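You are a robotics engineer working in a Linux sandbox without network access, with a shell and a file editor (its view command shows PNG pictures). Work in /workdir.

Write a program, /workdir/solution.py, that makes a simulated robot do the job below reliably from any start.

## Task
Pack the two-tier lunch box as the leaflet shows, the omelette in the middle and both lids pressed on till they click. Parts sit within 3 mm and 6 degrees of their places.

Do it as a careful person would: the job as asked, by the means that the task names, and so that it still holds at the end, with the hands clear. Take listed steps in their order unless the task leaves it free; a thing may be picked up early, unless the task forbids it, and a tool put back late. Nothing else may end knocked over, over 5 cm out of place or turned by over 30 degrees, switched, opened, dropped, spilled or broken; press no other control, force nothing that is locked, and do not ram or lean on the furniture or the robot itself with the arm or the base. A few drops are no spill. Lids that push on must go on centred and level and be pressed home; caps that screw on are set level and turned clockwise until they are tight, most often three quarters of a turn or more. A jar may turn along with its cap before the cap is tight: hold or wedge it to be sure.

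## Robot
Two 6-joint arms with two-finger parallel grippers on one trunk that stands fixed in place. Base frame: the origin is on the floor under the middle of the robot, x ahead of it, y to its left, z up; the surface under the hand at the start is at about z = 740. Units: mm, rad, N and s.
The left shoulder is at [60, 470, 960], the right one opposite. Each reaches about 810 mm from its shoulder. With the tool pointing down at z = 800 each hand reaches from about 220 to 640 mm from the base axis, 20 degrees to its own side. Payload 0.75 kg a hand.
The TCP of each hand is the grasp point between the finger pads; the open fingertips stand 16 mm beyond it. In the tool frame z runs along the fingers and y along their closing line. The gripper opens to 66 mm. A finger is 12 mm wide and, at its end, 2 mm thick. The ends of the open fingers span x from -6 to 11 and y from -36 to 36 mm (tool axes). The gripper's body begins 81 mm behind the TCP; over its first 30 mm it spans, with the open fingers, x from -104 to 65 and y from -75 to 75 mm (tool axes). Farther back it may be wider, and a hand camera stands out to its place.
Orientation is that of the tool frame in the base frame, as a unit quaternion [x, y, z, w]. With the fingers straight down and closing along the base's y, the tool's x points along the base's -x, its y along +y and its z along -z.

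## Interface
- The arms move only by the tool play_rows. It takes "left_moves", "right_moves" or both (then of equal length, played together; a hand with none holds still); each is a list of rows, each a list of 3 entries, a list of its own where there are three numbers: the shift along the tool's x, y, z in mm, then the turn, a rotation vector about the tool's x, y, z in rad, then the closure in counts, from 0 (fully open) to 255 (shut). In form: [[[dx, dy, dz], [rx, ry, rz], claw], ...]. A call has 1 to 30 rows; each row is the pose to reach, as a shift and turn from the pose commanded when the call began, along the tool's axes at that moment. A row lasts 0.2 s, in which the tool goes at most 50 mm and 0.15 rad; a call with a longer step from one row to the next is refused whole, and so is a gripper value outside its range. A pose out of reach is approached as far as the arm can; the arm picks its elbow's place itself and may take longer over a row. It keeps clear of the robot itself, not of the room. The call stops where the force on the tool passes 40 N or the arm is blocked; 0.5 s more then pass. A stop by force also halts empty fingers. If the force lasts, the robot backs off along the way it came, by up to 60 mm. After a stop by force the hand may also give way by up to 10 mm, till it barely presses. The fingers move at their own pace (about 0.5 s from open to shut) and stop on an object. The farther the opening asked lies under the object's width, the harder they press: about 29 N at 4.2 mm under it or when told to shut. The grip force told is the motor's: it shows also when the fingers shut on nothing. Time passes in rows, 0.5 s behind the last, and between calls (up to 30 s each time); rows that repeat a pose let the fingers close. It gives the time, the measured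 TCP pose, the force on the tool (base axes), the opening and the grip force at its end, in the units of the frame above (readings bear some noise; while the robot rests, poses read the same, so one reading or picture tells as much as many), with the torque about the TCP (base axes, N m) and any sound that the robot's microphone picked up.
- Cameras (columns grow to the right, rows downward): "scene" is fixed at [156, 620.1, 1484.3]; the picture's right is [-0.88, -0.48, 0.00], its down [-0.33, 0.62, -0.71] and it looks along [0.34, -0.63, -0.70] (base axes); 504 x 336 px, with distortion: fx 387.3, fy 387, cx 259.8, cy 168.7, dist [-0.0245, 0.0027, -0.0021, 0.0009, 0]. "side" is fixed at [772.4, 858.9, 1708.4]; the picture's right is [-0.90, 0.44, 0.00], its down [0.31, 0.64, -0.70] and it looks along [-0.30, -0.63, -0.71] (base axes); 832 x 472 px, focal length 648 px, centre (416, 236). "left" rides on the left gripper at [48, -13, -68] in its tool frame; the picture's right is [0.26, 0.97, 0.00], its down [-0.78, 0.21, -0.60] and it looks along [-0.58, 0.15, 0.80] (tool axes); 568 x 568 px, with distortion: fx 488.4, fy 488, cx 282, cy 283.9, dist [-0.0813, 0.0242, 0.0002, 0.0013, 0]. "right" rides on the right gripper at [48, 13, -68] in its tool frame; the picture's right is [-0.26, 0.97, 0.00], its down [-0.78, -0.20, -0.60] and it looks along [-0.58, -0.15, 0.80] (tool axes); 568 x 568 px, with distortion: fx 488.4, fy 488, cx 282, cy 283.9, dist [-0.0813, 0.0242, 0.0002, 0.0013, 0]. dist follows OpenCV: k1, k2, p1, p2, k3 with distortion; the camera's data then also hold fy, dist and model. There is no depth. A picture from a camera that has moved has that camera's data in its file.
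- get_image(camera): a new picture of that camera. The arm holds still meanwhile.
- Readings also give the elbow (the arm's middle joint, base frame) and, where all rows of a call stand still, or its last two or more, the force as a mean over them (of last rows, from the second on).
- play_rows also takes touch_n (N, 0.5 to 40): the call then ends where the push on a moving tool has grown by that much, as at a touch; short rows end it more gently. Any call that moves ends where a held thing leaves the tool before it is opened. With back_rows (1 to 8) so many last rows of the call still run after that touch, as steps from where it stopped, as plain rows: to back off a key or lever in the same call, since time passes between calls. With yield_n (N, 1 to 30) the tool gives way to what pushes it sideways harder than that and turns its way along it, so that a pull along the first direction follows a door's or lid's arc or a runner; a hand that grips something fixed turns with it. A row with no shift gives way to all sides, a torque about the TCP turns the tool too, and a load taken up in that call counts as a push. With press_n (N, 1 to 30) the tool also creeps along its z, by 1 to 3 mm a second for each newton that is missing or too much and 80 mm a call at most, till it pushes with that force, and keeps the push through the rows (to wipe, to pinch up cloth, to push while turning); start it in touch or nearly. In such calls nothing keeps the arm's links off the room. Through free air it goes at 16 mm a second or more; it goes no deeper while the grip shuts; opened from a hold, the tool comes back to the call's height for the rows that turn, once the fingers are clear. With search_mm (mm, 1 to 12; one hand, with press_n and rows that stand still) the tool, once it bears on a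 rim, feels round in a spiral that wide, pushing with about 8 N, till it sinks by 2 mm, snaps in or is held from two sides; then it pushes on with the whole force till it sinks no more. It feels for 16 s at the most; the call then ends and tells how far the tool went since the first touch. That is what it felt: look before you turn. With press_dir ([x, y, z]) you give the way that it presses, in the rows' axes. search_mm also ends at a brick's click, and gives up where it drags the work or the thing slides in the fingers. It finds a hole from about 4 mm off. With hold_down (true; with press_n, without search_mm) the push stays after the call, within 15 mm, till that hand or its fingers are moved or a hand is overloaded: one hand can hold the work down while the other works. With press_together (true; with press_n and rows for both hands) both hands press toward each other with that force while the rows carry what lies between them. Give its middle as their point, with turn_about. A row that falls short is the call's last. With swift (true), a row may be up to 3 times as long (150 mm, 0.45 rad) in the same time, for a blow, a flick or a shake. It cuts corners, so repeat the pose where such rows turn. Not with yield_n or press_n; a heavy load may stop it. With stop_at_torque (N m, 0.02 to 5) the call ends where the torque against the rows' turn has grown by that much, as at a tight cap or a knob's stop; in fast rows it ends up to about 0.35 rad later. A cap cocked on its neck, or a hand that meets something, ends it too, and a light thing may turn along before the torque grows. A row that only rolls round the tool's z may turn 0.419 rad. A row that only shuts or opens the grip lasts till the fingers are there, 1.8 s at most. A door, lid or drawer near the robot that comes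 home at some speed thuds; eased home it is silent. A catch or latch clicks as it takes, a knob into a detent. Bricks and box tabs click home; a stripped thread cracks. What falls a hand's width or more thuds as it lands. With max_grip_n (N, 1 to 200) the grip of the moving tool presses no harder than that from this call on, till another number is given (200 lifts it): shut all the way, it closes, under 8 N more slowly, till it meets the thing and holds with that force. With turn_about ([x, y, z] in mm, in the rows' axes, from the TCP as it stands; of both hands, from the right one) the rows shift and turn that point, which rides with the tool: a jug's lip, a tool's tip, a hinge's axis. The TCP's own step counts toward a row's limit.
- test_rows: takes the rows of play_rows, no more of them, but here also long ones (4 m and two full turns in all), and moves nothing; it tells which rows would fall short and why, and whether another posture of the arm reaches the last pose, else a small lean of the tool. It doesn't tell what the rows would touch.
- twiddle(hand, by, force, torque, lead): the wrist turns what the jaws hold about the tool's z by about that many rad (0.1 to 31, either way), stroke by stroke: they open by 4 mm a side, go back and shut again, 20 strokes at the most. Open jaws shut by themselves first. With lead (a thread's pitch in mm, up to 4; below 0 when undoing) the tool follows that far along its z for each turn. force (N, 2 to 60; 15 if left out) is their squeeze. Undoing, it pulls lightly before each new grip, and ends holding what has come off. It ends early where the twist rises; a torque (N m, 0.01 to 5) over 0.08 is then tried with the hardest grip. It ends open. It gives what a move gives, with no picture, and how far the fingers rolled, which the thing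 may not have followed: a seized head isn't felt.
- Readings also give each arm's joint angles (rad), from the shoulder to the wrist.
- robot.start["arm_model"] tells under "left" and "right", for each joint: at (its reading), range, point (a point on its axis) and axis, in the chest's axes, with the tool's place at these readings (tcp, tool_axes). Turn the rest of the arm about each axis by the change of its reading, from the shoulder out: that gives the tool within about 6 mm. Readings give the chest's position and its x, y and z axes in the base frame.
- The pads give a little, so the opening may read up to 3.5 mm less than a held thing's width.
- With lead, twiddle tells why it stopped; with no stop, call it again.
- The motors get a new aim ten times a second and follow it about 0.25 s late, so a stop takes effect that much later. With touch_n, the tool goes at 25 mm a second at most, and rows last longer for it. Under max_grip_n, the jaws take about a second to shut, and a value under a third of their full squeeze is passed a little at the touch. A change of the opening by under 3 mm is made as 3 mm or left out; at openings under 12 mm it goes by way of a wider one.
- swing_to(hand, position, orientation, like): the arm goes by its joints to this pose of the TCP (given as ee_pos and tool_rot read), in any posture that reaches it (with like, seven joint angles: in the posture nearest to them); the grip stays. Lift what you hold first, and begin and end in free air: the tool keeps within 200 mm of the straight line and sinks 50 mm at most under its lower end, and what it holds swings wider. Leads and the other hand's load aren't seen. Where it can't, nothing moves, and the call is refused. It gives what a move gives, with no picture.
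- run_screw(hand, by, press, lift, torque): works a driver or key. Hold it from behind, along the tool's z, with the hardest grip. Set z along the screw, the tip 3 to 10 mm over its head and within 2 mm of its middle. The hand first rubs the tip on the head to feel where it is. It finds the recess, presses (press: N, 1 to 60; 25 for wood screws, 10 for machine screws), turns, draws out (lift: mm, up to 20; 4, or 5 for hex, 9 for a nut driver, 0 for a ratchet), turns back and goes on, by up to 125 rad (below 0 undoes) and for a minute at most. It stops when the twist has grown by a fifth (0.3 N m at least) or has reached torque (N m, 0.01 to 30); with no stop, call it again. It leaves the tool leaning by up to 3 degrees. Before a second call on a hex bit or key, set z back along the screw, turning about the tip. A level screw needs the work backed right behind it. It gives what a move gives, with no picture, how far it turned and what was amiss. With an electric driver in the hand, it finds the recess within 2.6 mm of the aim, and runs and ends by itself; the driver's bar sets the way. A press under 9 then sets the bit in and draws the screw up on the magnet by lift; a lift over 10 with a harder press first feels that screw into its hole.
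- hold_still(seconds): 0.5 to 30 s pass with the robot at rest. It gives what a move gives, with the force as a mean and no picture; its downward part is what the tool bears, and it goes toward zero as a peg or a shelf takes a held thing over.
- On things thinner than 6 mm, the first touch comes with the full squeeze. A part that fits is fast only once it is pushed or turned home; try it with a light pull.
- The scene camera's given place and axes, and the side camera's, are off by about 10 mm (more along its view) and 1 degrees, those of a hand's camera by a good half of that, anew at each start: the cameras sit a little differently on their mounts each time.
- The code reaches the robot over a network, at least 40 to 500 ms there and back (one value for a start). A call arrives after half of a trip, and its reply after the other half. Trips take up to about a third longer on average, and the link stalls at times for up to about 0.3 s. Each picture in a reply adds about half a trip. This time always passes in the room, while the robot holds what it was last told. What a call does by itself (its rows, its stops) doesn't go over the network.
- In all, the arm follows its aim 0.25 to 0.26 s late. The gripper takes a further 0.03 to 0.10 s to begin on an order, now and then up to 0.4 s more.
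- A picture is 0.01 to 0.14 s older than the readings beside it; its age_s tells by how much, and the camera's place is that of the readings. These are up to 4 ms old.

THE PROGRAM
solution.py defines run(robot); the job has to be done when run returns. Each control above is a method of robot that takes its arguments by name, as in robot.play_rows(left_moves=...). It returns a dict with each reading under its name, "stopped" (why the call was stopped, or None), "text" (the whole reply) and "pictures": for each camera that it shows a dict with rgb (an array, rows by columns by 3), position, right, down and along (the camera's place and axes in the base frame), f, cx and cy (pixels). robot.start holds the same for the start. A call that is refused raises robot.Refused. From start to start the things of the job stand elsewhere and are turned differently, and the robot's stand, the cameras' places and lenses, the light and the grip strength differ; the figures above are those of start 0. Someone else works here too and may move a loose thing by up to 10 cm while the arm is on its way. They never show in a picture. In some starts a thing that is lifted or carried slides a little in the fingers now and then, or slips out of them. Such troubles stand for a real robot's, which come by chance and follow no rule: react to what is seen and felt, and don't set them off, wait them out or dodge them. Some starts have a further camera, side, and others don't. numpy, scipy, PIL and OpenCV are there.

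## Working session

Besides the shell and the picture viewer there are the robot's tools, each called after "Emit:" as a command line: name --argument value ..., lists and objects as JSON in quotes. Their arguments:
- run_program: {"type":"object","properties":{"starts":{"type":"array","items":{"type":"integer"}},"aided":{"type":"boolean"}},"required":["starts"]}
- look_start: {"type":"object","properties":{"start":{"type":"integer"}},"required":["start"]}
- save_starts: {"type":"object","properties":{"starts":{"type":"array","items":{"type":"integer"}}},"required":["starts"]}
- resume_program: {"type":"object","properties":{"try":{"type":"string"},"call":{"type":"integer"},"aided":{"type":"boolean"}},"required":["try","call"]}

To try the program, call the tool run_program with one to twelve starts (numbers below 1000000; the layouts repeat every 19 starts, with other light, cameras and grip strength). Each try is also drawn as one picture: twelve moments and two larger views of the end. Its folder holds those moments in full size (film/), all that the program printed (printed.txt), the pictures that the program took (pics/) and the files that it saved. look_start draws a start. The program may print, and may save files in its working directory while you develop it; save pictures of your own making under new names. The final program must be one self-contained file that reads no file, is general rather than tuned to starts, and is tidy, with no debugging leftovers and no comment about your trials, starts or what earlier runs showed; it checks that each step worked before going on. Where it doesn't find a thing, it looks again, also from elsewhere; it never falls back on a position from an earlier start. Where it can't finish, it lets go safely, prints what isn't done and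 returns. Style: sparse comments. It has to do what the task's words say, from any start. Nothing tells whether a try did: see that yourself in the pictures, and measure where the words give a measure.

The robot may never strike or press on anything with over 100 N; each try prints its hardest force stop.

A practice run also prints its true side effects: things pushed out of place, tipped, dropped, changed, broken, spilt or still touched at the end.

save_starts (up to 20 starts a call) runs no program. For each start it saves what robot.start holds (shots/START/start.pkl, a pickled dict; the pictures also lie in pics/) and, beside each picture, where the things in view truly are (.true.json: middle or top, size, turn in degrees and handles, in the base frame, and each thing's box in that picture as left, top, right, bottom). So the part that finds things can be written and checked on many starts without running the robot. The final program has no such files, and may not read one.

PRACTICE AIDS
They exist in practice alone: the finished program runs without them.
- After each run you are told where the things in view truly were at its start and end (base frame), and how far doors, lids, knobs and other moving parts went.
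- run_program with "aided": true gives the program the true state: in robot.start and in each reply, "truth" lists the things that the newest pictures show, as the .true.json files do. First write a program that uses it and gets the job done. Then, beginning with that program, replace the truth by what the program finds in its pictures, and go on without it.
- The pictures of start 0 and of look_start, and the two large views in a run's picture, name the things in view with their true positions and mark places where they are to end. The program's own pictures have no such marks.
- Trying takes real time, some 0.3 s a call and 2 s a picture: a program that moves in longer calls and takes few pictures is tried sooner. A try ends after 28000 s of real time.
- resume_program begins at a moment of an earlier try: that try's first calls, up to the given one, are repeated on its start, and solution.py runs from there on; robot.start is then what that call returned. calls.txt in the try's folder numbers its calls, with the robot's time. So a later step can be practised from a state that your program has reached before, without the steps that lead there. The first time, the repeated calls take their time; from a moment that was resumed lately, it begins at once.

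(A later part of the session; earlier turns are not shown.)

```bash
cd /workdir; cat src/parts.py src/belief.py src/dbg.py; cat t_snap.py
```

```text
BOX, TIER, CUP = (172.0, 58.0, 15.4), (165.9, 51.9, 12.5), (44.0, 44.0, 8.0)
CUPS = ("bean", "omelette", "tomato")
SIZE = {"rice": (172, 58, 42), "inner": (172, 58, 18), "upper": (166, 52, 32), "lid": (172, 58, 28),
        "divider": (3, 45, 41), "rack": (74, 68, 22), **{cup: (44, 44, 42) for cup in CUPS}}
PLUG, SLOT, POCKET, RACK_FLOOR, TAPER = 6.0, 26.85, 21.0, 10.0, 0.021
TIP = np.array([3.0, 0, 16.0])


def stance(tips):
    """The pose of a cup over its spot on the table, so many quarter turns from upright."""
    R = ry((0, np.pi / 2 - TAPER, np.pi)[tips])
    return pose((21.6 if tips == 1 else 21) * UP - 21 * R[:, 2], R)


def tub(dims, foot, rim, floor, colour, inner):
    wall, height = rim[-1][0], rim[0][1]
    top = [(0, height, colour, LIGHT * 0.7)] + [(*p, NONE, NONE) for p in rim[:-1]] + [(*rim[-1], inner, LIGHT * 0.7)]
    s = Shape().loft(dims, [(*foot, colour, NONE)] + top, (-1, 0))
    s.hollow = prism(dims[0] - 2 * wall, dims[1] - 2 * wall, dims[2] - wall, floor, height)
    return s


def toppled_cup(colour, tips):
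    rings = [(inset, z, colour, NONE) for inset, z in ((2.7, 0), (0.8, 1.7), (0, 42))]
    return Shape().loft(CUP, rings, (0, 1), 1).moved(stance(tips))


def top_lid():
    s = Shape().loft(BOX, [(0, 0, RED, NONE), (0, 24, RED, NONE), (2.4, 28, RED, LIGHT)], (0, 1))
    s.solids.append(prism(167.2, 53.2, 13, 24, 28))
    for (x, side), end in itertools.product(((52.15, -1), (54.0, 1), (57.2, -1), (59.05, 1)), (1, -1)):
        s.line([end * x, -21, 28], [end * x, 21, 28], UP, UP + [0.02 * side * end, 0, 0], NONE, [0, 1.2, -0.6], 3)
    return s


def divider():
    s = Shape()
    V = np.array([[0, 22.5, 4], [0, 22.5, 37], [0, 18.6, 41], [0, -18.6, 41], [0, -22.5, 37], [0, -22.5, 4]])
    normals = np.cross(unit(np.diff(V, axis=0)), [1, 0, 0])
    for k, (a, b, n) in enumerate(zip(V, V[1:], normals)):
        for face in np.array([[1, 0, 0], [-1, 0, 0]]):
            s.line(a + 1.46 * face, b + 1.46 * face, n, face, WHITE, LIGHT * (n[2] > 0.5), 1.3)
        if k:
            s.line(a - [1.1, 0, 0], a + [1.1, 0, 0], *sorted(normals[k - 1:k + 1], key=lambda v: -v[2]), WHITE, LIGHT, 0.7)
    s.solids.append(np.vstack([np.c_[normals, (normals * V[:-1]).sum(1)], [[1, 0, 0, 1.5], [-1, 0, 0, 1.5], [0, 0, -1, 0]]]))
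    return s


def rack():
    brown = RED + YELLOW * 0.5
    s = Shape().loft((73.6, 67.6, 2.4), [(0, 0.9, brown, NONE), (0, 9.2, brown, LIGHT)], (0, 1))
    s.solids += [prism(14, 56, 5, RACK_FLOOR, 22, (x, 0, 0)) for x in (-POCKET, POCKET)]
    return s


def finger_outline(opening, side):
    """Corners of a finger's outline in the tool frame: outer edge, tip, inner edge."""
    V = np.array([[20.9, 29.3, -47], [7.9, 2.4, 16], [7.9, 0, 16], [-1.9, 0, 16], [-24.9, 6.4, -48.5]])
    return (V + [0, opening / 2, 0]) * [1, side, 1]


def fingers(opening):
    s = Shape()
    for side in (1, -1):
        V = finger_outline(opening, side)
        s.line(V[1], V[1] * 0.5 + V[0] * 0.5, [1, 0, 0.4], [0, side, 0.4], -LIGHT, NONE, 0.7)
        s.line(V[2], V[3], UP, [0, -side, 0], -LIGHT, NONE, 0.4)
        s.line(V[3], V[3] * 0.35 + V[4] * 0.65, [-1, 0, 0.3], [0, -side, 0], -LIGHT, NONE, 0.9)
    return s


def hide_fingers(shot, mount, opening):
    covered = np.zeros(shot.free.shape, np.uint8)
    for side in (1, -1):
        V = apply(inv(mount), finger_outline(opening, side))
        uv = shot.project(np.vstack([np.linspace(a, b, 12) for a, b in zip(V, V[1:])]))
        cv2.fillPoly(covered, [np.rint(np.vstack([uv, [shot.c[0] + side * 900, 1100]])).astype(np.int32)], 1)
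    if opening < 35:
        covered[int(shot.project(apply(inv(mount), np.array([-2.0, 0, 16])))[1]) + int(2.5 * opening):] = 1
    shot.free[cv2.dilate(covered, np.ones((9, 9), np.uint8)) > 0] = 0


def hand_corners(opening):
    """Corners of the two fingers and of the gripper's body, each as a lower and an upper rectangle, in the tool frame."""
    slab = lambda xs, ys, z: [[xs[i], ys[j], z] for i, j in ((0, 0), (0, 1), (1, 1), (1, 0))]
    gap = opening / 2
    finger = np.array([slab((-2.5, 8.5), (gap, gap + 2.5), 16), slab((-37, 30), (gap, gap + 43), -81)])
    return [finger, finger * [1, -1, 1], np.array([slab((-108, 67), (-77, 77), z) for z in (-79, -200)], float)]


def hand_shape(opening):
    s = Shape()
    s.solids = [ConvexHull(V.reshape(-1, 3)).equations * [1, 1, 1, -1] for V in hand_corners(opening)]
    return s


def hand_points(opening):
    *both, body = hand_corners(opening)
    camera = np.array(list(itertools.product((35, 50, 65), (-30, 0, 30), [-66])))
    underside = np.linspace(np.linspace(*body[0, :2], 9), np.linspace(*body[0, :1:-1], 9), 10)
    sides = np.linspace(underside[[0, -1]], underside[[0, -1]] - 180 * UP, 13)[1:]
    points = [np.linspace(*np.r_[V.swapaxes(0, 1), (V + np.roll(V, 1, 1)).swapaxes(0, 1) / 2].swapaxes(0, 1), 17) for V in both]
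    return np.vstack([P.reshape(-1, 3) for P in points + [camera, underside, sides]])


SHAPES = {"rice": tub(BOX, (0, 2.6), [(2.5, 42)], 34, RED, RED),
          "inner": tub(BOX, (0.1, PLUG), [(1.3, 18), (2.5, 16.6)], 10, WHITE, LIGHT),
          "upper": tub(TIER, (0, 1.4), [(2.55, 31.8)], 4, -LIGHT, LIGHT), "lid": top_lid(), "divider": divider(), "rack": rack(),
          **{cup: tub(CUP, (0.85, 1.8), [(1.5, 42)], 40, colour, LIGHT) for cup, colour in zip(CUPS, (GREEN, YELLOW, RED))}}
TOPPLED = {(cup, tips): toppled_cup(colour, tips) for cup, colour in zip(CUPS, (MINT, YELLOW, PINK)) for tips in (1, 2)}


FINE, ROUGH = (np.diag(s ** 2) for s in (spread(0.08, 0.08, 0.1, 0.08, 0.05, 0.05), spread(0.5, 0.5, 0.5, 1.5, 1.5, 0.5)))
ARM_ERRORS = np.r_[np.radians([1, 1, 1, 2.5, 2.5, 2.5]), spread(5, 5, 2, 0.6, 0.6, 0.1), spread(1, 1, 1.2, 0.4, 0.4, 0.4)]
ARM_PLAY = spread(0.35, 0.35, 0.4, 0.1, 0.1, 0.08)


def planar(mm, degrees):
    return spread(mm, mm, 0.03, 0.02, 0.02, degrees)


class Belief:
    """A Kalman filter over the arms' hidden errors and the things' poses."""

    def __init__(self):
        self.x, self.P = np.zeros(0), np.zeros((0, 0))

    def grow(self, sigma):
        n = len(sigma)
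        self.x, self.P = np.pad(self.x, (0, n)), np.pad(self.P, (0, n))
        index = np.arange(len(self.x) - n, len(self.x))
        self.loosen(index, sigma)
        return index

    def loosen(self, index, sigma, keep=1.0):
        self.x[index] *= keep
        self.P[index] *= keep
        self.P[:, index] *= keep
        self.P[index, index] += np.square(sigma)

    def predict(self, arm, body, x):
        """A thing's pose in a hand camera's frame, and its change with the state."""
        T, D = inv(arm.camera(x)) @ body.at(x), np.zeros((6, len(x)))
        for k in set(arm.chain()) ^ set(body.chain()):
            near = x + 1e-5 * (np.arange(len(x)) == k)
            D[:, k] = untwist(inv(T) @ inv(arm.camera(near)) @ body.at(near)) * 1e5
        return T, D

    def update(self, arm, body, match, noise, gate=25.0):
        """Takes in a match, unless it is too great a surprise."""
        x, ray = self.x, np.r_[inv(match.pose)[:3, 3] * 0.35 / body.size.max() * (3 if noise is ROUGH else 1) * match.pose[2, 3] / 400, 0, 0, 0]
        for _ in range(4):
            T, D = self.predict(arm, body, x)
            off = untwist(inv(T) @ match.pose)
            miss = off - D @ (self.x - x)
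            cov = D @ self.P @ D.T + noise + np.outer(ray, ray)
            post = np.linalg.inv(np.linalg.inv(cov) + match.info)
            step = post @ (match.pull + match.info @ miss)
            gain = self.P @ D.T @ np.linalg.inv(cov)
            x = self.x + gain @ step
            if (np.abs(off) < spread(1, 1, 1, 1, 1, 1)).all():
                break
        log('    chi', body.name, '%.1f' % (step @ np.linalg.solve(cov, step) + (miss - step) @ match.info @ (miss - step)), (miss * [1, 1, 1, 57.3, 57.3, 57.3]).round(1))  #D
        if step @ np.linalg.solve(cov, step) + (miss - step) @ match.info @ (miss - step) > gate:
            return False
        self.x, self.P = x, self.P - gain @ (cov - post) @ gain.T
        self.P = (self.P + self.P.T) / 2
        return True


def corners(body, heights=(0,)):
    return np.array(list(itertools.product((-0.5, 0.5), (-0.5, 0.5), heights))) * body.size


def bottom(body, T):
    return apply(T, corners(body, (0, 1)))[:, 2].min()


def misfit(body, goal, T=None):
    """How far the corners of a thing's foot are from where they would be at goal."""
    return apply(inv(goal) @ (body.at() if T is None else T), corners(body)) - corners(body)


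class Body:
    """A thing whose pose is told from its parent: the room (None), another thing or the hand that holds it."""

    def __init__(self, belief, name):
        self.belief, self.name, self.kind = belief, name, name.rstrip("12")
        self.index, self.doubts, self.home = belief.grow(np.ones(6)), 0, None
        self.lay(pose([0, 0, TABLE]), 1, 1)
        self.forget()

    def forget(self):
        self.merit = 0.0
        self.tip(0)

    def tip(self, tips):
        """The frame of a toppled thing has z up and x toward its former top."""
        self.tips, self.shape = tips, TOPPLED[self.kind, tips] if tips else SHAPES[self.kind]
        self.size = np.roll(SIZE[self.kind], tips % 2).astype(float)

    def put(self, parent, base, sigma, slack=None, pivot=np.eye(4)):
        """Slack is how far it may move unseen; without slack it only moves with its parent."""
        self.parent, self.base, self.slack, self.pivot = parent, base, slack, pivot
        self.belief.loosen(self.index, sigma, 0.0)

    def lay(self, T, mm, degrees):
        self.put(None, pose([*T[:2, 3], TABLE], rz(heading(T))), planar(mm, degrees), planar(2, 2))

    def local(self, x=None):
        return self.base @ self.pivot @ twist((self.belief.x if x is None else x)[self.index]) @ inv(self.pivot)

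    def at(self, x=None):
        return self.local(x) if self.parent is None else self.parent.at(x) @ self.local(x)

    def chain(self):
        return list(self.index) + (self.parent.chain() if self.parent else [])

    def mover(self):
        return self.parent.mover() if self.slack is None else self

    def known(self):
        return self.mover().merit > 0

    def perched(self):
        return self.parent is None and apply(self.at(), corners(self))[:, 2].max() > TABLE + 7

    def askew(self):
        return self.tips > 0 or self.perched()


import pickle, traceback
TNAMES={'rice tier':'rice','upper tier':'upper','inner lid':'inner','lunch box lid':'lid','bean cup':'bean','omelette cup':'omelette','tomato cup':'tomato','divider':'divider','divider rack':'rack'}
np.set_printoptions(precision=1,suppress=True,linewidth=200)
LOGF=open('log.txt','w'); CALLS=[]; VIEWS=[]; TAP=[]
def log(*a):
    if a[0].strip()!='chi' or float(a[2])>25: print(f'[{len(CALLS)}]',*a,file=LOGF,flush=True)
def fmt(T): return untwist(T)*[1,1,1,57.3,57.3,57.3]
def state(a,tag,T=None):
    log('  ',tag,'z %.1f'%a.tip()[2],'err',None if T is None else np.r_[a.tip()-apply(T,TIP),57.3*rotvec(a.at()[:3,:3]@T[:3,:3].T)],'F',a.force,'open',a.opening)
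class Tap:
    def __init__(s,robot): s.robot=robot; s.start=robot.start; s.Refused=robot.Refused; TAP.append(s)
    def __getattr__(s,name):
        def call(**kw):
            r=getattr(s.robot,name)(**kw); s.last=r
            CALLS.append((name,kw,{k:v if k!='pictures' else {c:{**p,'rgb':cv2.imencode('.png',p['rgb'])[1]} for c,p in v.items()} for k,v in r.items()}))
            extra=[l for l in r['text'].split('\n') if not l.startswith(('left','right','chest','clock','truth'))]
            if name!='get_image' and (extra or r['stopped']): log('   >>',r['stopped'],extra)
            return r
        return call
def overlay(w,arm,shot,tag):
    im=(255*(shot.rgb[...,::-1]/255)**.7).astype(np.uint8).copy(); sc=w.scene()
    for b in sc:
        e=trace(shot,inv(arm.camera())@b.at(),b.shape,w.blockers(arm,b,sc))
        if not len(e.uv): continue
        d,s=steps(shot,e,3); s=(s*np.exp(-.5*(d/1.2)**2)).max(1)
        for u,s in zip(e.uv,s): cv2.circle(im,tuple((u*16).round().astype(int)),12,(255,255,0) if s>.4 else (255,0,255),-1,cv2.LINE_AA,4)
    cv2.putText(im,f'{len(CALLS)} {arm.side} {tag}',(4,560),0,.55,(0,255,255),1,cv2.LINE_AA)
    cv2.imwrite(f'ov_{len(CALLS):04d}.jpg',im)
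def debug_look(w,arm,shot,scores,wanted):
    txt=' '.join(f"{b.name}{'*'*(b in wanted)}:{'-' if s is None else '%.2f'%s}" for b,s in scores.items() if s is not None or b in wanted)
    tr=''
    for t in TAP[0].last.get('truth') or []:
        for b in wanted:
            if TNAMES.get(t['name'])==b.kind:
                c=apply(b.at(),b.size*[0,0,.5])
                if b.kind!='divider' or np.linalg.norm(c-t['centre'])<25: tr+=f" | {b.name} true {t['centre']} {t['yaw']} tilt {t.get('tilt')} d {c-t['centre']}"
    log('look',arm.side,txt,tr); overlay(w,arm,shot,txt[:50])
    VIEWS.append((len(CALLS),arm.side,arm.camera(),arm.mount,arm.opening,{b.name:T for b,T in w.scene().items()},arm.mate.at(),arm.mate.opening))
_run=run
def run(robot):
    try: _run(Tap(robot))
    except Exception: log(traceback.format_exc()); print(traceback.format_exc()[-200:])
    pickle.dump((robot.start,CALLS,VIEWS),open('calls.pkl','wb'))
import sys,re,glob,numpy as np
np.set_printoptions(precision=1,suppress=True,linewidth=200)
out=[]
for f in sorted(sum([glob.glob(f'runs/{p}*/log.txt') for p in sys.argv[1:]],[])):
    cur=None
    for l in open(f):
        m=re.search(r'fetch (\w+)',l)
        if m: cur=m[1]; d=dict(n=0,snap=None,stage='held',pl=[],Fs=[])
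        if cur not in('inner','lid'): continue
        vec=lambda k:np.array([float(x) for x in re.search(k+r' \[(.*?)\]',l)[1].split()])
        if ' lower ' in l: d['low']=np.array(eval(re.search(r'\[\[.*\]\]',l)[0])); d['F']=vec('F'); d['Fs'].append(d['F'][2])
        if 'eased' in l: d['Fe']=vec('F')
        if 'gaps end' in l: d['end']=np.array(eval(re.search(r'\[\[.*\]\]',l)[0])); d['n']+=1; d['stage']='release'
        if 'heard: snap' in l: d['snap']=d['stage']
        if 'press ' in l:
            d['stage']='p'+str(int(l.split()[2])+5)
        if 'placed' in l:
            d['pl'].append(np.array([float(x) for x in re.findall(r'\[([^\]]*)\]',l)[-1].split()]))
            if d['stage']=='release': d['stage']='p5'
            if len(d['pl'])==2: out.append((d['snap'] or '-',f"{f[5:16]} {cur:5} n{d['n']} lowz {d['low'][:,2].mean():.1f} tilt {np.ptp(d['low'][:,2]):.1f} xy {d['low'][:,:2].mean(0)} F {d['F']} Fmax {max(d['Fs'])} endz {d['end'][:,2].mean():.1f} Fe {d['Fe']} z {d['pl'][0][2]} {d['pl'][1][2]}"))
import collections
print(collections.Counter(s for s,_ in out))
for s,t in sorted(out):
    if s in('release','held','p5','p10'): print(s,t)
for s,t in [o for o in out if o[0]=='p15'][::5]: print(s,t)
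```

```bash
cd /workdir; cat src/world.py src/plan.py
```

```text
NAMES = ("rice", "lid", "inner", "upper", "rack", "divider1", "divider2") + CUPS
STANCES = ((0, 0), (1, 0), (1, 1), (1, 2), (1, 3), (2, 0))
View = namedtuple("View", "shot camera others")
SIGHT = {"inner": 0.74, "rice": 0.58, "upper": 0.58}


def turned(T, body):
    """The poses in which a thing looks much as it does at T."""
    return [T @ pose(R=rz(a)) for a in np.arange(0, 6, np.pi / (2 if abs(body.size[0] - body.size[1]) < 10 else 1))]


def pass_mark(body, wanted):
    """The score from which on a match counts."""
    return 0.62 if not wanted else 0.36 if body.tips else 0.5


def hollow(shot, match, body, others):
    """Whether a match takes a plain face of a cup for its mouth."""
    return body.kind in CUPS and match.score > 0 and filled(shot, match.pose @ stance(body.tips), others)[0] is False


def vague(body):
    return np.diag((spread(6, 6, 10, 8, 8, 10) if body.kind in CUPS else spread(6, 6, 10, 8, 5, 5)) ** 2)


def agree(views, body, T):
    """Fits a thing near T to several views at once; gives how well they bear it out, and the pose."""
    cov, noise = vague(body) / 2, np.diag(spread(1.5, 1.5, 1.5, 0.7, 0.7, 0.7) ** 2)
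    for shot, camera, others in views:
        match = search(shot, inv(camera) @ T, cov + noise, body.shape, others)
        if match.score > 0.4 and match.count > 50:
            gain, rest = cov @ np.linalg.inv(cov + noise), np.linalg.inv(np.linalg.inv(cov + noise) + match.info)
            T, cov = T @ twist(gain @ match.shift), cov - gain @ (cov + noise - rest) @ gain.T
    matches = [fit(shot, inv(camera) @ T, noise, body.shape, others, np.zeros(6), (3, 1.8, 1.1, 0.8)) for shot, camera, others in views]
    counts = np.array([m.count for m in matches])
    faces = [filled(v.shot, m.pose @ stance(body.tips), v.others) for v, m in zip(views, matches) if m.count and body.kind in CUPS]
    wrong = sum((f[0] is False) + f[1:].count(True) for f in faces)
    return counts @ [m.score for m in matches] / (counts.sum() + 60) - 0.3 * wrong / max(len(faces), 1), T


class World:
    def __init__(self, robot):
        self.belief, self.table = Belief(), Table()
        self.arms = [Arm(robot, self.belief, side) for side in SIGN]
        self.arms[0].mate, self.arms[1].mate = self.arms[::-1]
        self.things = {name: Body(self.belief, name) for name in NAMES}
        for name, x in (("divider1", POCKET), ("divider2", -POCKET)):
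            self.things[name].put(self.things["rack"], pose([x, 0, RACK_FLOOR]), spread(0.5, 0.8, 0.1, 1, 2, 1))

    def scene(self):
        return {b: b.at() for b in self.things.values() if b.known()}

    def riders(self, root):
        return [b for b in self.things.values() if b is not root and b.mover() is root]

    def blockers(self, arm, body, scene):
        camera = arm.camera()
        reach = np.linalg.norm(scene[body][:3, 3] - camera[:3, 3]) + 180 if body else np.inf
        views = [(inv(T) @ camera, b.shape) for b, T in scene.items() if b is not body]
        views.append((inv(arm.mate.at()) @ camera, hand_shape(arm.mate.opening)))
        return [(back, shape) for back, shape in views if np.linalg.norm(back[:3, 3]) < reach]

    def observe(self, arm, shot, body, wanted=False):
        """Fits one thing in a picture and, if it is well seen, takes that in. None: too little of it is in view."""
        others, mover = self.blockers(arm, body, self.scene()), body.mover()
        if len(trace(shot, inv(arm.camera()) @ body.at(), body.shape, others).uv) < (30 if wanted else 70 + 0.6 * body.size.max()):
            return None
        T, D = self.belief.predict(arm, body, self.belief.x)
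        own = D[:, mover.index] * mover.slack
        match = search(shot, T, D @ self.belief.P @ D.T + FINE + own @ own.T, body.shape, others)
        if hollow(shot, match, body, others):
            return 0.0
        if match.score > pass_mark(body, wanted) and not self.belief.update(arm, body, match, FINE):
            if wanted or match.score > 0.75:
                self.belief.loosen(mover.index, mover.slack)
                if not self.belief.update(arm, body, match, FINE, 50):
                    return 0.0
        return match.score

    def look(self, arm, *wanted):
        """Takes in a new picture and tells for each wanted thing whether it is there; None where it is hidden."""
        shot, camera = arm.shoot(), inv(arm.camera())
        rest = sorted((b for b in self.scene() if b not in wanted), key=lambda b: -unit(apply(camera, b.at()[:3, 3]))[2])
        scores = {b: self.observe(arm, shot, b, b in wanted) for b in list(wanted) + rest}
        debug_look(self, arm, shot, scores, wanted)  #D
        shown = [b for b, score in scores.items() if (score or 0) > pass_mark(b, b in wanted)]
        shown += [b.mover() for b in shown]
        return [None if scores[b] is None and b not in shown else b in shown for b in wanted]

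    def judge(self, arm, shot, lead, group, T):
        """How well a group of things fits a picture with its lead near T, and the lead's match."""
        camera = arm.camera()
        scene = lambda T: {**self.scene(), **{b: T @ inv(lead.at()) @ b.at() for b in group}}
        D = self.belief.predict(arm, SimpleNamespace(at=lambda x: T, chain=list), self.belief.x)[1]
        window = np.sqrt(np.diag(D @ self.belief.P @ D.T)) * [0, 0, 1, 1, 1, 0] + spread(5, 5, 2, 0.4, 0.4, 5 if lead.size[0] > 100 else 12)
        others = self.blockers(arm, lead, scene(T))
        match = search(shot, inv(camera) @ T, np.diag(window ** 2), lead.shape, others)
        if match.score < SIGHT.get(lead.kind, 0.61) or match.count < 60 + 0.5 * lead.size[0] or hollow(shot, match, lead, others):
            return 0.0, match
        there = scene(camera @ match.pose)
        rest = [search(shot, inv(camera) @ there[b], np.diag(spread(1.5, 1.5, 1.5, 2, 2, 2) ** 2), b.shape, self.blockers(arm, b, there))
                for b in group if b is not lead]
        backing = np.average([m.score for m in rest], weights=[m.count + 1 for m in rest]) if rest else match.score
        return (match.score + backing) / 2 * (backing > 0.5), match

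    def locate(self, arm, shot, root):
        """Seeks a thing that stands on the table, with all that is on it, anywhere in a picture."""
        group = [root] + self.riders(root)
        lead = max(group, key=lambda b: (b.kind != "divider", b.at()[2, 3] + b.size[2]))
        allowed = (FIELD[..., 0] > 195) & (FIELD[..., 0] < 730)
        for b, T in self.scene().items():
            allowed &= b in group or b.parent is not None or distance(FIELD, T, b.size) > 8
        merit, match = 0.0, None
        for colour, T in spot(shot, arm.camera(), lead, lead.at()[2, 3], allowed):
            turns = sorted(turned(T, lead), key=lambda P: -np.cos(heading(P) - heading(lead.at())))
            for k, P in enumerate(turns if len(group) > 1 else turns[:1]):
                edges, found = self.judge(arm, shot, lead, group, P)
                log('   spot', lead.name, fmt(P)[[0, 1, 5]], '%.2f %.2f %.2f' % (colour, edges, found.score), found.count)  #D
                if edges and edges + 0.3 * colour - 0.03 * bool(k) > merit:
                    merit, match = edges + 0.3 * colour - 0.03 * bool(k), found
        if match and not (root.known() and self.belief.update(arm, lead, match, ROUGH)) and merit > root.merit - 0.03:
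            root.lay(arm.camera() @ match.pose @ inv(lead.at()) @ root.at(), 100, 30)
            root.merit = merit * self.belief.update(arm, lead, match, ROUGH, 60)
            log('   new', root.name, fmt(root.at())[[0, 1, 5]], root.merit)  #D
        elif match:
            root.merit = max(root.merit, merit)

    def guesses(self, root, view, allowed):
        """Poses in which a fallen thing may lie, by one view, with their merits."""
        shot, camera, others = view
        middle, nod = pose(root.size[2] / 2 * UP), 0.45 if root.kind in CUPS else 0.25
        leans = [middle @ pose(R=rx(a) @ ry(b)) @ inv(middle) for a in (0, 0.45, -0.45) for b in (0, nod, -nod)]
        for foot in TABLE + np.arange(0, 80, 25):
            for _, T in spot(shot, camera, root, foot, allowed):
                propped = any(distance(T[:3, 3] - 15 * UP, P, b.size) < root.size[0] / 2 for b, P in self.scene().items())
                for lean in leans if propped else leans[:int(foot == TABLE)]:
                    match = search(shot, inv(camera) @ T @ lean, vague(root), root.shape, others, keep=2)
                    if match.score > 0.3 and self.possible(root, camera @ match.pose):
                        yield match.score * match.count / (match.count + 40), camera @ match.pose

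    def possible(self, root, T):
        sunk = any(distance(apply(T, root.size[2] / 2 * UP), P, b.size) < -11 for b, P in self.scene().items())
        return T[2, 2] > 0.7 and bottom(root, T) > TABLE - 12 and not sunk

    def hunt(self, root, views, reach):
        """Seeks a thing that has fallen, however it lies and on whatever, within reach of its last place."""
        if root.known() or self.riders(root) or root.kind == "rack":
            return
        allowed = (np.linalg.norm(FIELD - root.at()[:3, 3], axis=2) < reach) & (FIELD[..., 0] < 730)
        stances = STANCES if root.kind in CUPS else STANCES[:1]
        guesses, tried, found = [], [], []
        for (tips, _), (k, view) in itertools.product(stances[:2], enumerate(views)):
            root.tip(tips)
            guesses += [(merit, k, T) for merit, T in self.guesses(root, view, allowed)]
        for _, k, T in sorted(guesses, key=lambda guess: -guess[0]):
            if len(tried) < 8 and all(np.abs(misfit(root, P, T)).max() > 8 for P in sum(tried, [])):
                tried.append(turned(T, root))
                for tips, turn in stances:
                    root.tip(tips)
                    score, P = agree(views[k:] + views[:k], root, T @ pose(R=rz(turn * np.pi / 2)))
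                    log('   hunt', root.name, len(tried), tips, turn, '%.2f' % score, fmt(P))  #D
                    found.append((score * self.possible(root, P), tips, P))
        score, tips, T = max(found, key=lambda f: f[0], default=(0, 0, None))
        root.forget()
        if score > 0.48:
            root.tip(tips)
            root.put(None, T, spread(1.5, 1.5, 1.5, 2, 2, 2), spread(2, 2, 2, 2, 2, 2))
            if not root.perched():
                root.lay(T, 2, 2)
            root.merit = 1.0


Hold = namedtuple("Hold", "height opening width force turns offsets")
Move = namedtuple("Move", "cost arm grasp goal")
ALONG = (0, 20, 40, 55)
HOLDS = {"rice": Hold(20, 66, 58, 28, (0, 2), ALONG), "inner": Hold(6, 66, 58, 22, (0, 2), ALONG),
         "upper": Hold(14, 66, 52, 20, (0, 2), ALONG), "lid": Hold(6, 66, 58, 22, (0, 2), ALONG),
         "divider": Hold(21, 22, 3, 15, (1, 3), (0,)), **{cup: Hold(30.5, 58, 44, 12, (0, 1, 2, 3), (0,)) for cup in CUPS}}
TOW_OPENING = 28
FIXED = ("rack", "divider")
SHOULDERS = np.array([[60.0, 470], [60, -470]])


def grasps(body, lean):
    """Hand poses in the thing's frame, with their costs. Leaning and off-centre grasps reach farther."""
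    hold, found = HOLDS[body.kind], []
    pitches = [p for p in (0, 7, -7, 14, -14, 20, -20, 27, 33, 39) if abs(p) <= lean] + [-35, -40, -45, 45, 50, 55] * bool(body.tips)
    height = body.size[2] / 2 - 3 if body.tips else hold.height
    offsets = (0, 12) if body.kind in CUPS and body.perched() else hold.offsets
    for turn, pitch, offset, roll in itertools.product(hold.turns, pitches, offsets, (0, 4, -4, 7, -7) if lean > 25 else (0,)):
        if offset <= (20 if lean < 25 else 55):
            R = down(turn * np.pi / 2, np.radians(pitch), np.radians(roll))
            tip = rz(turn * np.pi / 2) @ [-offset * np.sign(pitch), 0, height + 6 * np.sin(np.radians(abs(pitch)))]
            cost = 0.5 * abs(pitch) + 0.02 * pitch ** 2 + (0.6 if body.kind == "rice" else 0.3) * offset + 4 * abs(roll)
            found.append((cost, pose(tip, R) @ pose(-TIP)))
    return found


def strain(arm, T, points, scene):
    """The cost of a hand pose among the things of a scene; infinite where it can't be taken."""
    span = arm.span(T)
    if span > REACH or min(T[0, 3], T[0, 3] - 260 * T[0, 2]) < 215 or T[2, 2] > -0.54 or not arm.reaches(T):
        return np.inf
    P = apply(T, points)
    gaps = [distance(P, at, body.size).min() for body, at in scene.items() if np.linalg.norm(at[:3, 3] - T[:3, 3]) < 260]
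    gap = min(gaps + [P[:, 2].min() - TABLE + 8])
    failures = sum(np.linalg.norm(untwist(inv(F) @ T) * [1, 1, 1, 100, 100, 100]) < 20 for F in arm.failed)
    if gap < 0 or failures > 1:
        return np.inf
    outside = np.maximum(np.abs(P[:, 1]) - 330, 0).max() + 6 * max(250 - T[0, 3], 0)
    return 0.25 * max(14 - gap, 0) ** 2 + 0.3 * max(span - 575, 0) + 1.5 * abs(arm.joints(T)[5]) + 0.05 * outside + 15 * failures


def picks(arms, body, scene, lean):
    points, rest = hand_points(HOLDS[body.kind].opening), {b: T for b, T in scene.items() if b is not body}
    if body.kind == "divider":
        rest = {b: T for b, T in rest.items() if b.kind != "upper"}
    found = [Move(cost + strain(arm, scene[body] @ G, points, rest), arm, G, None) for cost, G in grasps(body, lean) for arm in arms]
    return sorted((m for m in found if m.cost < np.inf), key=lambda m: m.cost)


def aims(body, T, goal):
    """The poses that will do for a thing that is to go from T to goal; a toppled one is first turned up where it lies."""
    if not body.tips:
        return turned(goal, body)
    quarter = stance(body.tips - 1) @ inv(stance(body.tips))
    return [pose([*T[:2, 3], TABLE], rz(yaw)) @ quarter for yaw in np.arange(16) * np.pi / 8]


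def route(moves, body, goals, scene):
    """The cheapest of these picks that also sets the thing down at one of the goals, or None."""
    points, best = hand_points(release(body)), Move(np.inf, None, None, None)
    rest = {b: T for b, T in scene.items() if b is not body and (b.kind, body.kind) != ("upper", "divider")}
    for move in moves:
        for T in goals if move.cost < best.cost else ():
            cost = move.cost + strain(move.arm, T @ move.grasp, points, rest)
            if cost < best.cost:
                roll = move.arm.joints(T @ move.grasp)[5] - move.arm.joints(scene[body] @ move.grasp)[5]
                cost += 15 * max(abs(roll) - 2.2, 0)
            if cost < best.cost:
                best = move._replace(cost=cost, goal=T)
    return best if best.arm else None


def release(body):
    return min(HOLDS[body.kind].width + 12, 66)


def spots(body, xs, ys, step):
    yaws = np.radians(np.arange(0, 360 if body.tips else 90 if body.kind in CUPS else 180, step))
    return np.array([pose([x, y, TABLE], rz(yaw)) for x, y, yaw in itertools.product(xs, ys, yaws)])


def room(body, places, scene, edges):
    """The gaps between a thing at each of many places and each other thing of the scene; the last is to the table's edge."""
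    outline = ring(*body.size[:2], min(body.size[0] / 2, 8), 12)[0]
    P = np.einsum("nij,kj->nki", places[:, :3, :3], np.vstack([outline, outline * [0.9, 0, 0]])) + places[:, None, :3, 3]
    edge = np.minimum((P[..., :2] - edges).min(2), 290 - np.abs(P[..., 1])).min(1)
    return np.stack([distance(P, T, b.size).min(1) for b, T in scene.items() if b is not body] + [edge], 1)


def beyond(places, limit):
    """By how much places lie farther than limit from the left and the right shoulder."""
    return np.maximum(np.linalg.norm(places[..., None, :2, 3] - SHOULDERS, axis=-1) - limit, 0)


def choose_site(rice, scene, fixed, edges, inertia):
    """Where both hands can fill the box (None: where it is), and the things that have to make way for it."""
    places = np.concatenate([spots(rice, range(270, 470, 10), range(-80, 81, 10), 15), [scene[rice]]])
    others = [b for b in scene if b is not rice]
    gaps = room(rice, places, scene, edges)
    far = np.array([beyond(places @ pose([x, 0, 0]), 568) for x in np.arange(-2, 3) * 2 * SLOT])
    cost = far[1:4].sum((0, 2)) + 20 * np.maximum(np.minimum(far[:3], far[2:]) - 15, 0).sum((0, 2))
    hand = beyond(next(T for b, T in scene.items() if b.kind == "rack"), 0).argmin()
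    cost += sum(30 * beyond(places @ pose([x, 0, 0]), 586)[:, hand] for x in (-SLOT, SLOT))
    cost += sum(np.maximum(262 - (places @ pose([x, 0, 0]))[:, 0, 3], 0) * 20 for x in (-2 * SLOT, 2 * SLOT))
    cost += 8 * np.abs(places[:, 1, 0]) + 0.15 * np.maximum(45 - gaps[:, -1], 0) ** 2 + 300 * np.maximum(15 - gaps[:, -1], 0)
    cost[-1] -= inertia
    crowding = 0.1 * np.maximum(50 - gaps[:, :-1], 0) ** 2 + 300 * np.maximum(18 - gaps[:, :-1], 0)
    crowding[:-1] += 1e6 * (gaps[:-1, :-1] < 8)
    moving = np.array([np.inf if b in fixed else 90 if b.kind in CUPS else 150 for b in others])
    best = (cost + np.minimum(crowding, moving).sum(1)).argmin()
    return places[best] if best < len(places) - 1 else None, [b for b, c, m in zip(others, crowding[best], moving) if c > m]


def stage(arms, body, goal, scene, edges, keep_free):
    """A move to a free spot from which the thing can be taken on to goal, or None."""
    moves = picks(arms, body, scene, 40)
    if not moves or body.kind in FIXED:
        return None
    places = spots(body, range(270, 630, 20), range(-280, 281, 20), 22.5)
    gaps = room(body, places, {**scene, **keep_free}, edges)
    cost = np.where(gaps.min(1) < 12, np.inf, (0.05 * np.maximum(60 - gaps, 0) ** 2 + 6 * np.maximum(22 - gaps, 0)).sum(1))
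    cost += 0.05 * np.linalg.norm(places[:, :3, 3] - scene[body][:3, 3], axis=1)
    first = [any(m.arm is arm for m in moves) for arm in arms]
    second = beyond(goal, 0) < max(beyond(goal, 0).min() + 1, REACH)
    far = beyond(places, 540)[:, first].min(1), beyond(places, 540)[:, second].min(1)
    cost += np.where((far[0] < 170) & (far[1] < 120), far[0] + far[1], np.inf)
    order = [k for k in np.argsort(cost + np.random.default_rng(0).uniform(0, 8, len(cost)))[:200] if cost[k] < np.inf]
    for lean, k in itertools.product((15, 20), order):
        move = route(moves[:80], body, [places[k]] if body.tips else turned(places[k], body), scene)
        later = {**scene, body: places[k]}
        if move and route(picks(arms, body, {**later, **keep_free}, lean), body, aims(body, places[k], goal), later):
            return move
    return None


def smooth(body):
    """Whether a thing's top gives the fingertips no rim to hook."""
    return body.kind == "lid" or body.tips > 0


def tows(arms, body, scene, edges):
    """Fingertips on top of a thing that can't be grasped, and a clear way to draw it to where it can; or None."""
    T, rest, found = scene[body], {b: T for b, T in scene.items() if b is not body}, []
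    for arm, swing, pitch in itertools.product(arms, (0, -0.4, 0.4), np.radians(np.arange(0, 56, 5))):
        out = T[:3, 3] - arm.shoulder
        hand = pose(T[:3, 3] + (body.size[2] - 6 * (not smooth(body))) * UP, down(np.arctan2(out[1], out[0]) + swing, pitch)) @ pose(-TIP)
        found.append(Move(30 * pitch + 5 * abs(swing) + strain(arm, hand, hand_points(TOW_OPENING), rest), arm, inv(T) @ hand, None))
    move = min(found, key=lambda m: m.cost)
    if move.cost < np.inf:
        inward, gaps = unit((move.arm.shoulder - T[:3, 3]) * [1, 1, 0]), np.minimum(room(body, T[None], scene, edges) - 1, 12)
        angles = sorted(np.arange(-10, 11) * 0.3, key=abs)
        for angles, lean, length in itertools.product((angles[:7], angles[7:]), (27, 40), (60, 90, 120, 150)):
            for angle in angles:
                way = np.array([pose(rz(angle) @ inward * d) @ T for d in np.linspace(10, length, 8)])
                clear = all(strain(move.arm, P @ move.grasp, hand_points(TOW_OPENING), rest) < np.inf for P in way[1::2])
                if clear and (room(body, way, scene, edges) > gaps).all() and picks(arms, body, {**scene, body: way[-2]}, lean):
                    return move._replace(goal=way[-1])
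    return None
```

```bash
cd /workdir; cp -r src old/src_v8; python t_snap.py 017 016 015 014; ls runs | tail -15; grep -n -A48 'fetch inner' runs/017_start79/log.txt | cut -c1-230
```

```text
Counter({'p15': 39, 'p20': 7, 'release': 6, 'p5': 3, 'p10': 1, 'p25': 1})
p10 014_start77 lid   n1 lowz 1.8 tilt 2.7 xy [ 1.8 -0.5] F [-0.9 -0.8  3.8] Fmax 3.8 endz 1.7 Fe [1.2 2.1 1.1] z 1.6 1.1
p5 014_start73 lid   n1 lowz 1.0 tilt 0.4 xy [0.2 0.3] F [0.5 2.7 6.9] Fmax 6.9 endz 1.2 Fe [2.1 4.4 1. ] z 1.2 1.1
p5 017_start79 lid   n1 lowz 1.1 tilt 1.7 xy [-0.9 -0.1] F [ 4.1  5.4 10. ] Fmax 10.0 endz 1.9 Fe [2.5 2.5 0.7] z 1.8 1.5
p5 017_start80 lid   n1 lowz 0.9 tilt 1.8 xy [-1.5 -0.3] F [-2.1 -4.2  4.4] Fmax 4.4 endz 2.0 Fe [0.2 0.1 0.2] z 1.1 0.8
release 016_start2/ inner n1 lowz 1.1 tilt 1.0 xy [ 1.1 -0.5] F [0.3 1.  7.8] Fmax 7.8 endz 1.8 Fe [-1.  -1.1 -0.1] z 1.5 1.3
release 016_start2/ lid   n3 lowz 1.3 tilt 1.4 xy [ 1.3 -0.4] F [-4.5 -5.4  6. ] Fmax 10.8 endz 1.7 Fe [3.5 6.2 3.8] z 1.8 1.6
release 016_start6/ lid   n2 lowz 1.7 tilt 1.4 xy [0.5 0.8] F [-2.8 -3.6  5.7] Fmax 9.5 endz 1.9 Fe [4.1 6.1 2.7] z 1.7 1.3
release 017_start80 inner n1 lowz 1.7 tilt 0.6 xy [0.4 1.1] F [-6.4  7.5  6.4] Fmax 6.4 endz 1.7 Fe [ 5.4 -5.3  4.7] z 1.8 1.5
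release 017_start81 lid   n1 lowz 1.7 tilt 2.0 xy [-1.6 -0.3] F [-0.4 -1.1  3.2] Fmax 4.7 endz 1.7 Fe [1.7 2.4 1.8] z 1.7 1.5
release 017_start87 lid   n1 lowz 1.1 tilt 0.5 xy [-0.1 -0.4] F [ 0.7  1.8 11.5] Fmax 11.5 endz 1.5 Fe [2.7 4.6 3.9] z 1.6 1.2
p15 014_start71 inner n1 lowz 0.7 tilt 1.0 xy [0.7 0.1] F [-3.3  7.6  5.7] Fmax 5.7 endz 1.1 Fe [ 1.8 -2.9 -0.3] z 1.6 -0.1
p15 014_start74 inner n1 lowz 1.7 tilt 1.4 xy [ 0.6 -0.2] F [-3.8  5.1  4.5] Fmax 4.5 endz 1.8 Fe [ 2.2 -2.   0.4] z 2.0 0.1
p15 014_start76 lid   n1 lowz 1.4 tilt 0.5 xy [-0.2 -0.5] F [-1.2 -0.2  7.2] Fmax 7.2 endz 1.8 Fe [ 1.2  3.3 -0.4] z 1.5 0.4
p15 015_start0/ lid   n1 lowz 1.6 tilt 1.7 xy [-0.6  0.1] F [-2.6 -5.8  6.3] Fmax 6.3 endz 2.2 Fe [ 1.6  0.2 -0.5] z 1.9 0.1
p15 016_start3/ inner n1 lowz 0.8 tilt 0.1 xy [0.6 0.5] F [-5.7  7.   5.9] Fmax 5.9 endz 1.2 Fe [ 1.3 -2.  -0.1] z 1.1 -0.1
p15 016_start6/ inner n1 lowz 1.8 tilt 1.4 xy [ 0.2 -0.5] F [-0.3 -0.9  7.9] Fmax 7.9 endz 2.5 Fe [-1.7  1.2  0.4] z 2.2 0.5
p15 017_start82 lid   n1 lowz 0.7 tilt 1.4 xy [1.7 0. ] F [-1.   0.8  7.1] Fmax 7.1 endz 1.5 Fe [ 1.2  1.3 -0.2] z 1.7 -0.2
p15 017_start86 inner n1 lowz 1.4 tilt 0.9 xy [0.2 0.2] F [-3.1 -4.9  7.8] Fmax 7.8 endz 1.9 Fe [1.4 3.6 2.8] z 1.7 0.2
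016_start7
016_start8
016_start9
017_start79
017_start80
017_start81
017_start82
017_start83
017_start84
017_start85
017_start86
017_start87
017_start88
017_start89
017_start90
96:[76] fetch inner left 34.21321705904782 [  1.   0.  23.   0. 173.   0.]
97-[80] look left inner*:0.94  | inner true [531.0, 103.0, 749.0] 179.0 tilt 0 d [ 6.7 -4.5  0. ]
98-[82] look left inner*:0.88  | inner true [531.0, 103.0, 749.0] 179.0 tilt 0 d [ 6.8 -4.6  0. ]
99-[87]     settle 4 [[-0.1, -1.0, 2.0]]
100-[88]    down z 750.2 err [-0.2 -0.3  3.5 -0.2 -0.2  0. ] F [-4.2  4.1  1.2] open 65.9
101-[91]     settle 3 [[0.3, 0.4, 0.1]]
102-[92]    gripped z 746.7 err [ 0.   0.4 -0.   0.1 -0.1 -0.1] F [ 1.8 -1.6  0.7] open 57.3
103-[94] look left inner*:0.86  | inner true [532.0, 104.0, 770.0] 179.0 tilt 0 d [ 6.2 -5.4 -0.8]
104-[94]    in hand [   3.9    0.    23.    -0.3 -172.8   -0.1] [ 0.1 -0.1  7. ]
105-[99] look left inner*:0.82 omelette:0.76 bean:0.68  | inner true [353.0, 37.0, 817.0] 90.0 tilt 0 d [ 5.6 -4.2  0.4]
106-[99]    in hand [   4.     0.1   23.    -0.3 -172.8   -0. ] [ 0.1 -0.1  7.1]
107-[100] look right rice*:0.65 inner*:0.82 tomato:0.70  | rice true [353.0, 35.0, 761.0] 90.0 tilt 0 d [ 6.  -3.3 -0. ] | inner true [353.0, 37.0, 817.0] 90.0 tilt 0 d [ 5.7 -4.5  0.7]
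108-[100]    gaps [[-0.9, -0.0, 32.5], [-0.8, -0.0, 33.2], [-0.9, -0.4, 32.2], [-0.8, -0.4, 32.8]]
109-[102] look left inner*:0.82 omelette:0.76  | inner true [353.0, 39.0, 800.0] 90.0 tilt 1 d [ 5.7 -4.8  0.2]
110-[102]    in hand [   4.     0.1   23.    -0.3 -172.8    0.1] [ 0.1 -0.1  7.1]
111-[103] look right rice*:0.65 inner*:0.85 tomato:0.72  | rice true [353.0, 35.0, 761.0] 90.0 tilt 0 d [ 6.1 -3.2 -0. ] | inner true [353.0, 39.0, 800.0] 90.0 tilt 1 d [ 5.6 -4.7  0.3]
112-[103]    gaps [[-2.6, -0.1, 14.9], [-2.4, -0.1, 15.8], [-2.6, -0.6, 14.8], [-2.4, -0.6, 15.7]]
113-[108]     settle 5 [[0.2, 0.1, 0.1], [0.2, 0.2, 0.1], [0.6, 0.1, 0.3], [0.6, 0.2, 0.4]]
114-[109]    lower 1 [[0.3, -0.8, 1.5], [0.2, -0.8, 1.7], [0.3, -0.6, 2.0], [0.2, -0.6, 2.1]] z 784.9 err [-0.7 -0.2  1.8 -0.2 -0.2  0.1] F [ 0.  -0.5  1.2] open 57.3
115-[110]    lower -4 [[1.4, -0.3, 0.5], [1.4, -0.3, 0.6], [1.4, -0.4, 1.2], [1.4, -0.4, 1.3]] z 784.0 err [-0.3 -1.4  0.9 -0.2 -0.1 -0. ] F [-5.7  6.3  5.6] open 57.3
116-[111]    eased z 784.2 err [-0.2 -1.6  1.1 -0.4 -0.1 -0. ] F [-0.8 -0.3 -0.9] open 57.3
117-[112] look left inner*:0.83 tomato:0.77 omelette:0.70  | inner true [353.0, 35.0, 786.0] 90.0 tilt 0 d [ 5.9 -4.7 -0.1]
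118-[112]    in hand [   3.9    0.1   23.    -0.2 -172.6    0.1] [ 0.  -0.1  7.1]
119-[113] look right rice*:0.76 inner*:0.90 tomato:0.73  | rice true [353.0, 35.0, 761.0] 90.0 tilt 0 d [ 5.8 -3.5 -0. ] | inner true [353.0, 35.0, 786.0] 90.0 tilt 0 d [ 5.8 -4.5  0. ]
120-[113]    gaps end 0 [[1.1, 0.0, 0.5], [1.0, 0.0, 0.7], [1.1, 0.1, 1.4], [1.0, 0.1, 1.6]]
121-[117] look left inner*:0.96 rice*:- tomato:0.75 omelette:0.76 bean:0.75  | rice true [353.0, 35.0, 761.0] 90.0 tilt 0 d [ 5.8 -3.3 -0. ] | inner true [353.0, 35.0, 786.0] 90.0 tilt 0 d [ 6.  -4.2  0.2]
122-[118] look right inner*:0.93 rice*:0.77 divider1:0.55 tomato:0.73  | rice true [353.0, 35.0, 761.0] 90.0 tilt 0 d [ 5.6 -3.4 -0. ] | inner true [353.0, 35.0, 786.0] 90.0 tilt 0 d [ 5.9 -4.3  0.3]
123-[118]    placed inner [True, True] [ 0.9  0.3  1.3  0.4 -0.   0. ]
124-[120] look left inner*:0.94 tomato:0.75 omelette:0.78  | inner true [353.0, 35.0, 786.0] 90.0 tilt 0 d [ 6.  -4.3 -0.3]
125-[122]     settle 1 [[-0.0, -0.0, 0.7]]
126-[124]    press 5 z 786.7 err [ 0.3 -0.6 -0.1 -0.1 -0.1  0.1] F [ 2.6 -4.   6.5] open 0.0
127-[125]    press 10 z 786.6 err [ 0.3 -0.5 -0.1 -0.4 -0.1  0.1] F [ 2.9 -3.6 11.9] open 0.0
128-[126]    >> None ['heard: snap']
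129-[126]    press 15 z 785.6 err [ 0.3  0.1 -1.2 -0.4 -0.1  0. ] F [-2.2  3.1 18.2] open 0.0
130-[127]    press 20 z 785.5 err [ 0.3  0.2 -1.2 -0.   0.   0.1] F [-3.8  4.  20.7] open 0.0
131-[131] look left inner*:0.95 rice*:- tomato:0.77 omelette:0.78  | rice true [353.0, 35.0, 761.0] 90.0 tilt 0 d [ 5.5 -3.4  0. ] | inner true [353.0, 35.0, 785.0] 90.0 tilt 0 d [ 5.7 -3.7 -0.1]
132-[132] look right inner*:0.92 rice*:0.77 tomato:0.74  | rice true [353.0, 35.0, 761.0] 90.0 tilt 0 d [ 5.6 -3.3  0. ] | inner true [353.0, 35.0, 785.0] 90.0 tilt 0 d [ 5.7 -3.6 -0. ]
133-[132]    placed inner [True, True] [ 0.3  0.2 -0.   0.3 -0.   0. ]
134-[132] site (np.float64(293.0), np.float64(-363.0)) False []
135-[132] fetch upper left 21.381789742808053 [  3.   0.  30.   0. 180.   0.]
136-[136] look left upper*:0.89  | upper true [601.0, 251.0, 756.0] 112.0 tilt 0 d [ 7.9 -5.8 -0. ]
137-[138] look left upper*:0.76  | upper true [601.0, 251.0, 756.0] 112.0 tilt 0 d [ 7.8 -5.6 -0. ]
138-[141]     settle 2 [[-1.0, 0.0, -0.7]]
139-[142]    down z 754.9 err [-0.4 -0.4  1.  -0.1  0.2 -0. ] F [-1.9  1.   0.4] open 65.9
140-[142]     settle 0 [[-0.4, -0.4, 1.0]]
141-[143]    gripped z 753.9 err [-0.2 -0.7 -0.1 -0.1  0.1 -0. ] F [-1.5  0.9  2.2] open 51.2
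142-[145] look left upper*:0.70  | upper true [601.0, 251.0, 777.0] 112.0 tilt 0 d [ 7.5 -5.5 -0.6]
143-[145]    in hand [  3.8   0.3  30.4  -0.1 179.9  -1.4] [ 0.9 -0.1 14.4]
144-[149] look left upper*:0.66 omelette:0.77  | upper true [353.0, 38.0, 840.0] 90.0 tilt 0 d [ 5.6 -4.7 -1.3]
```

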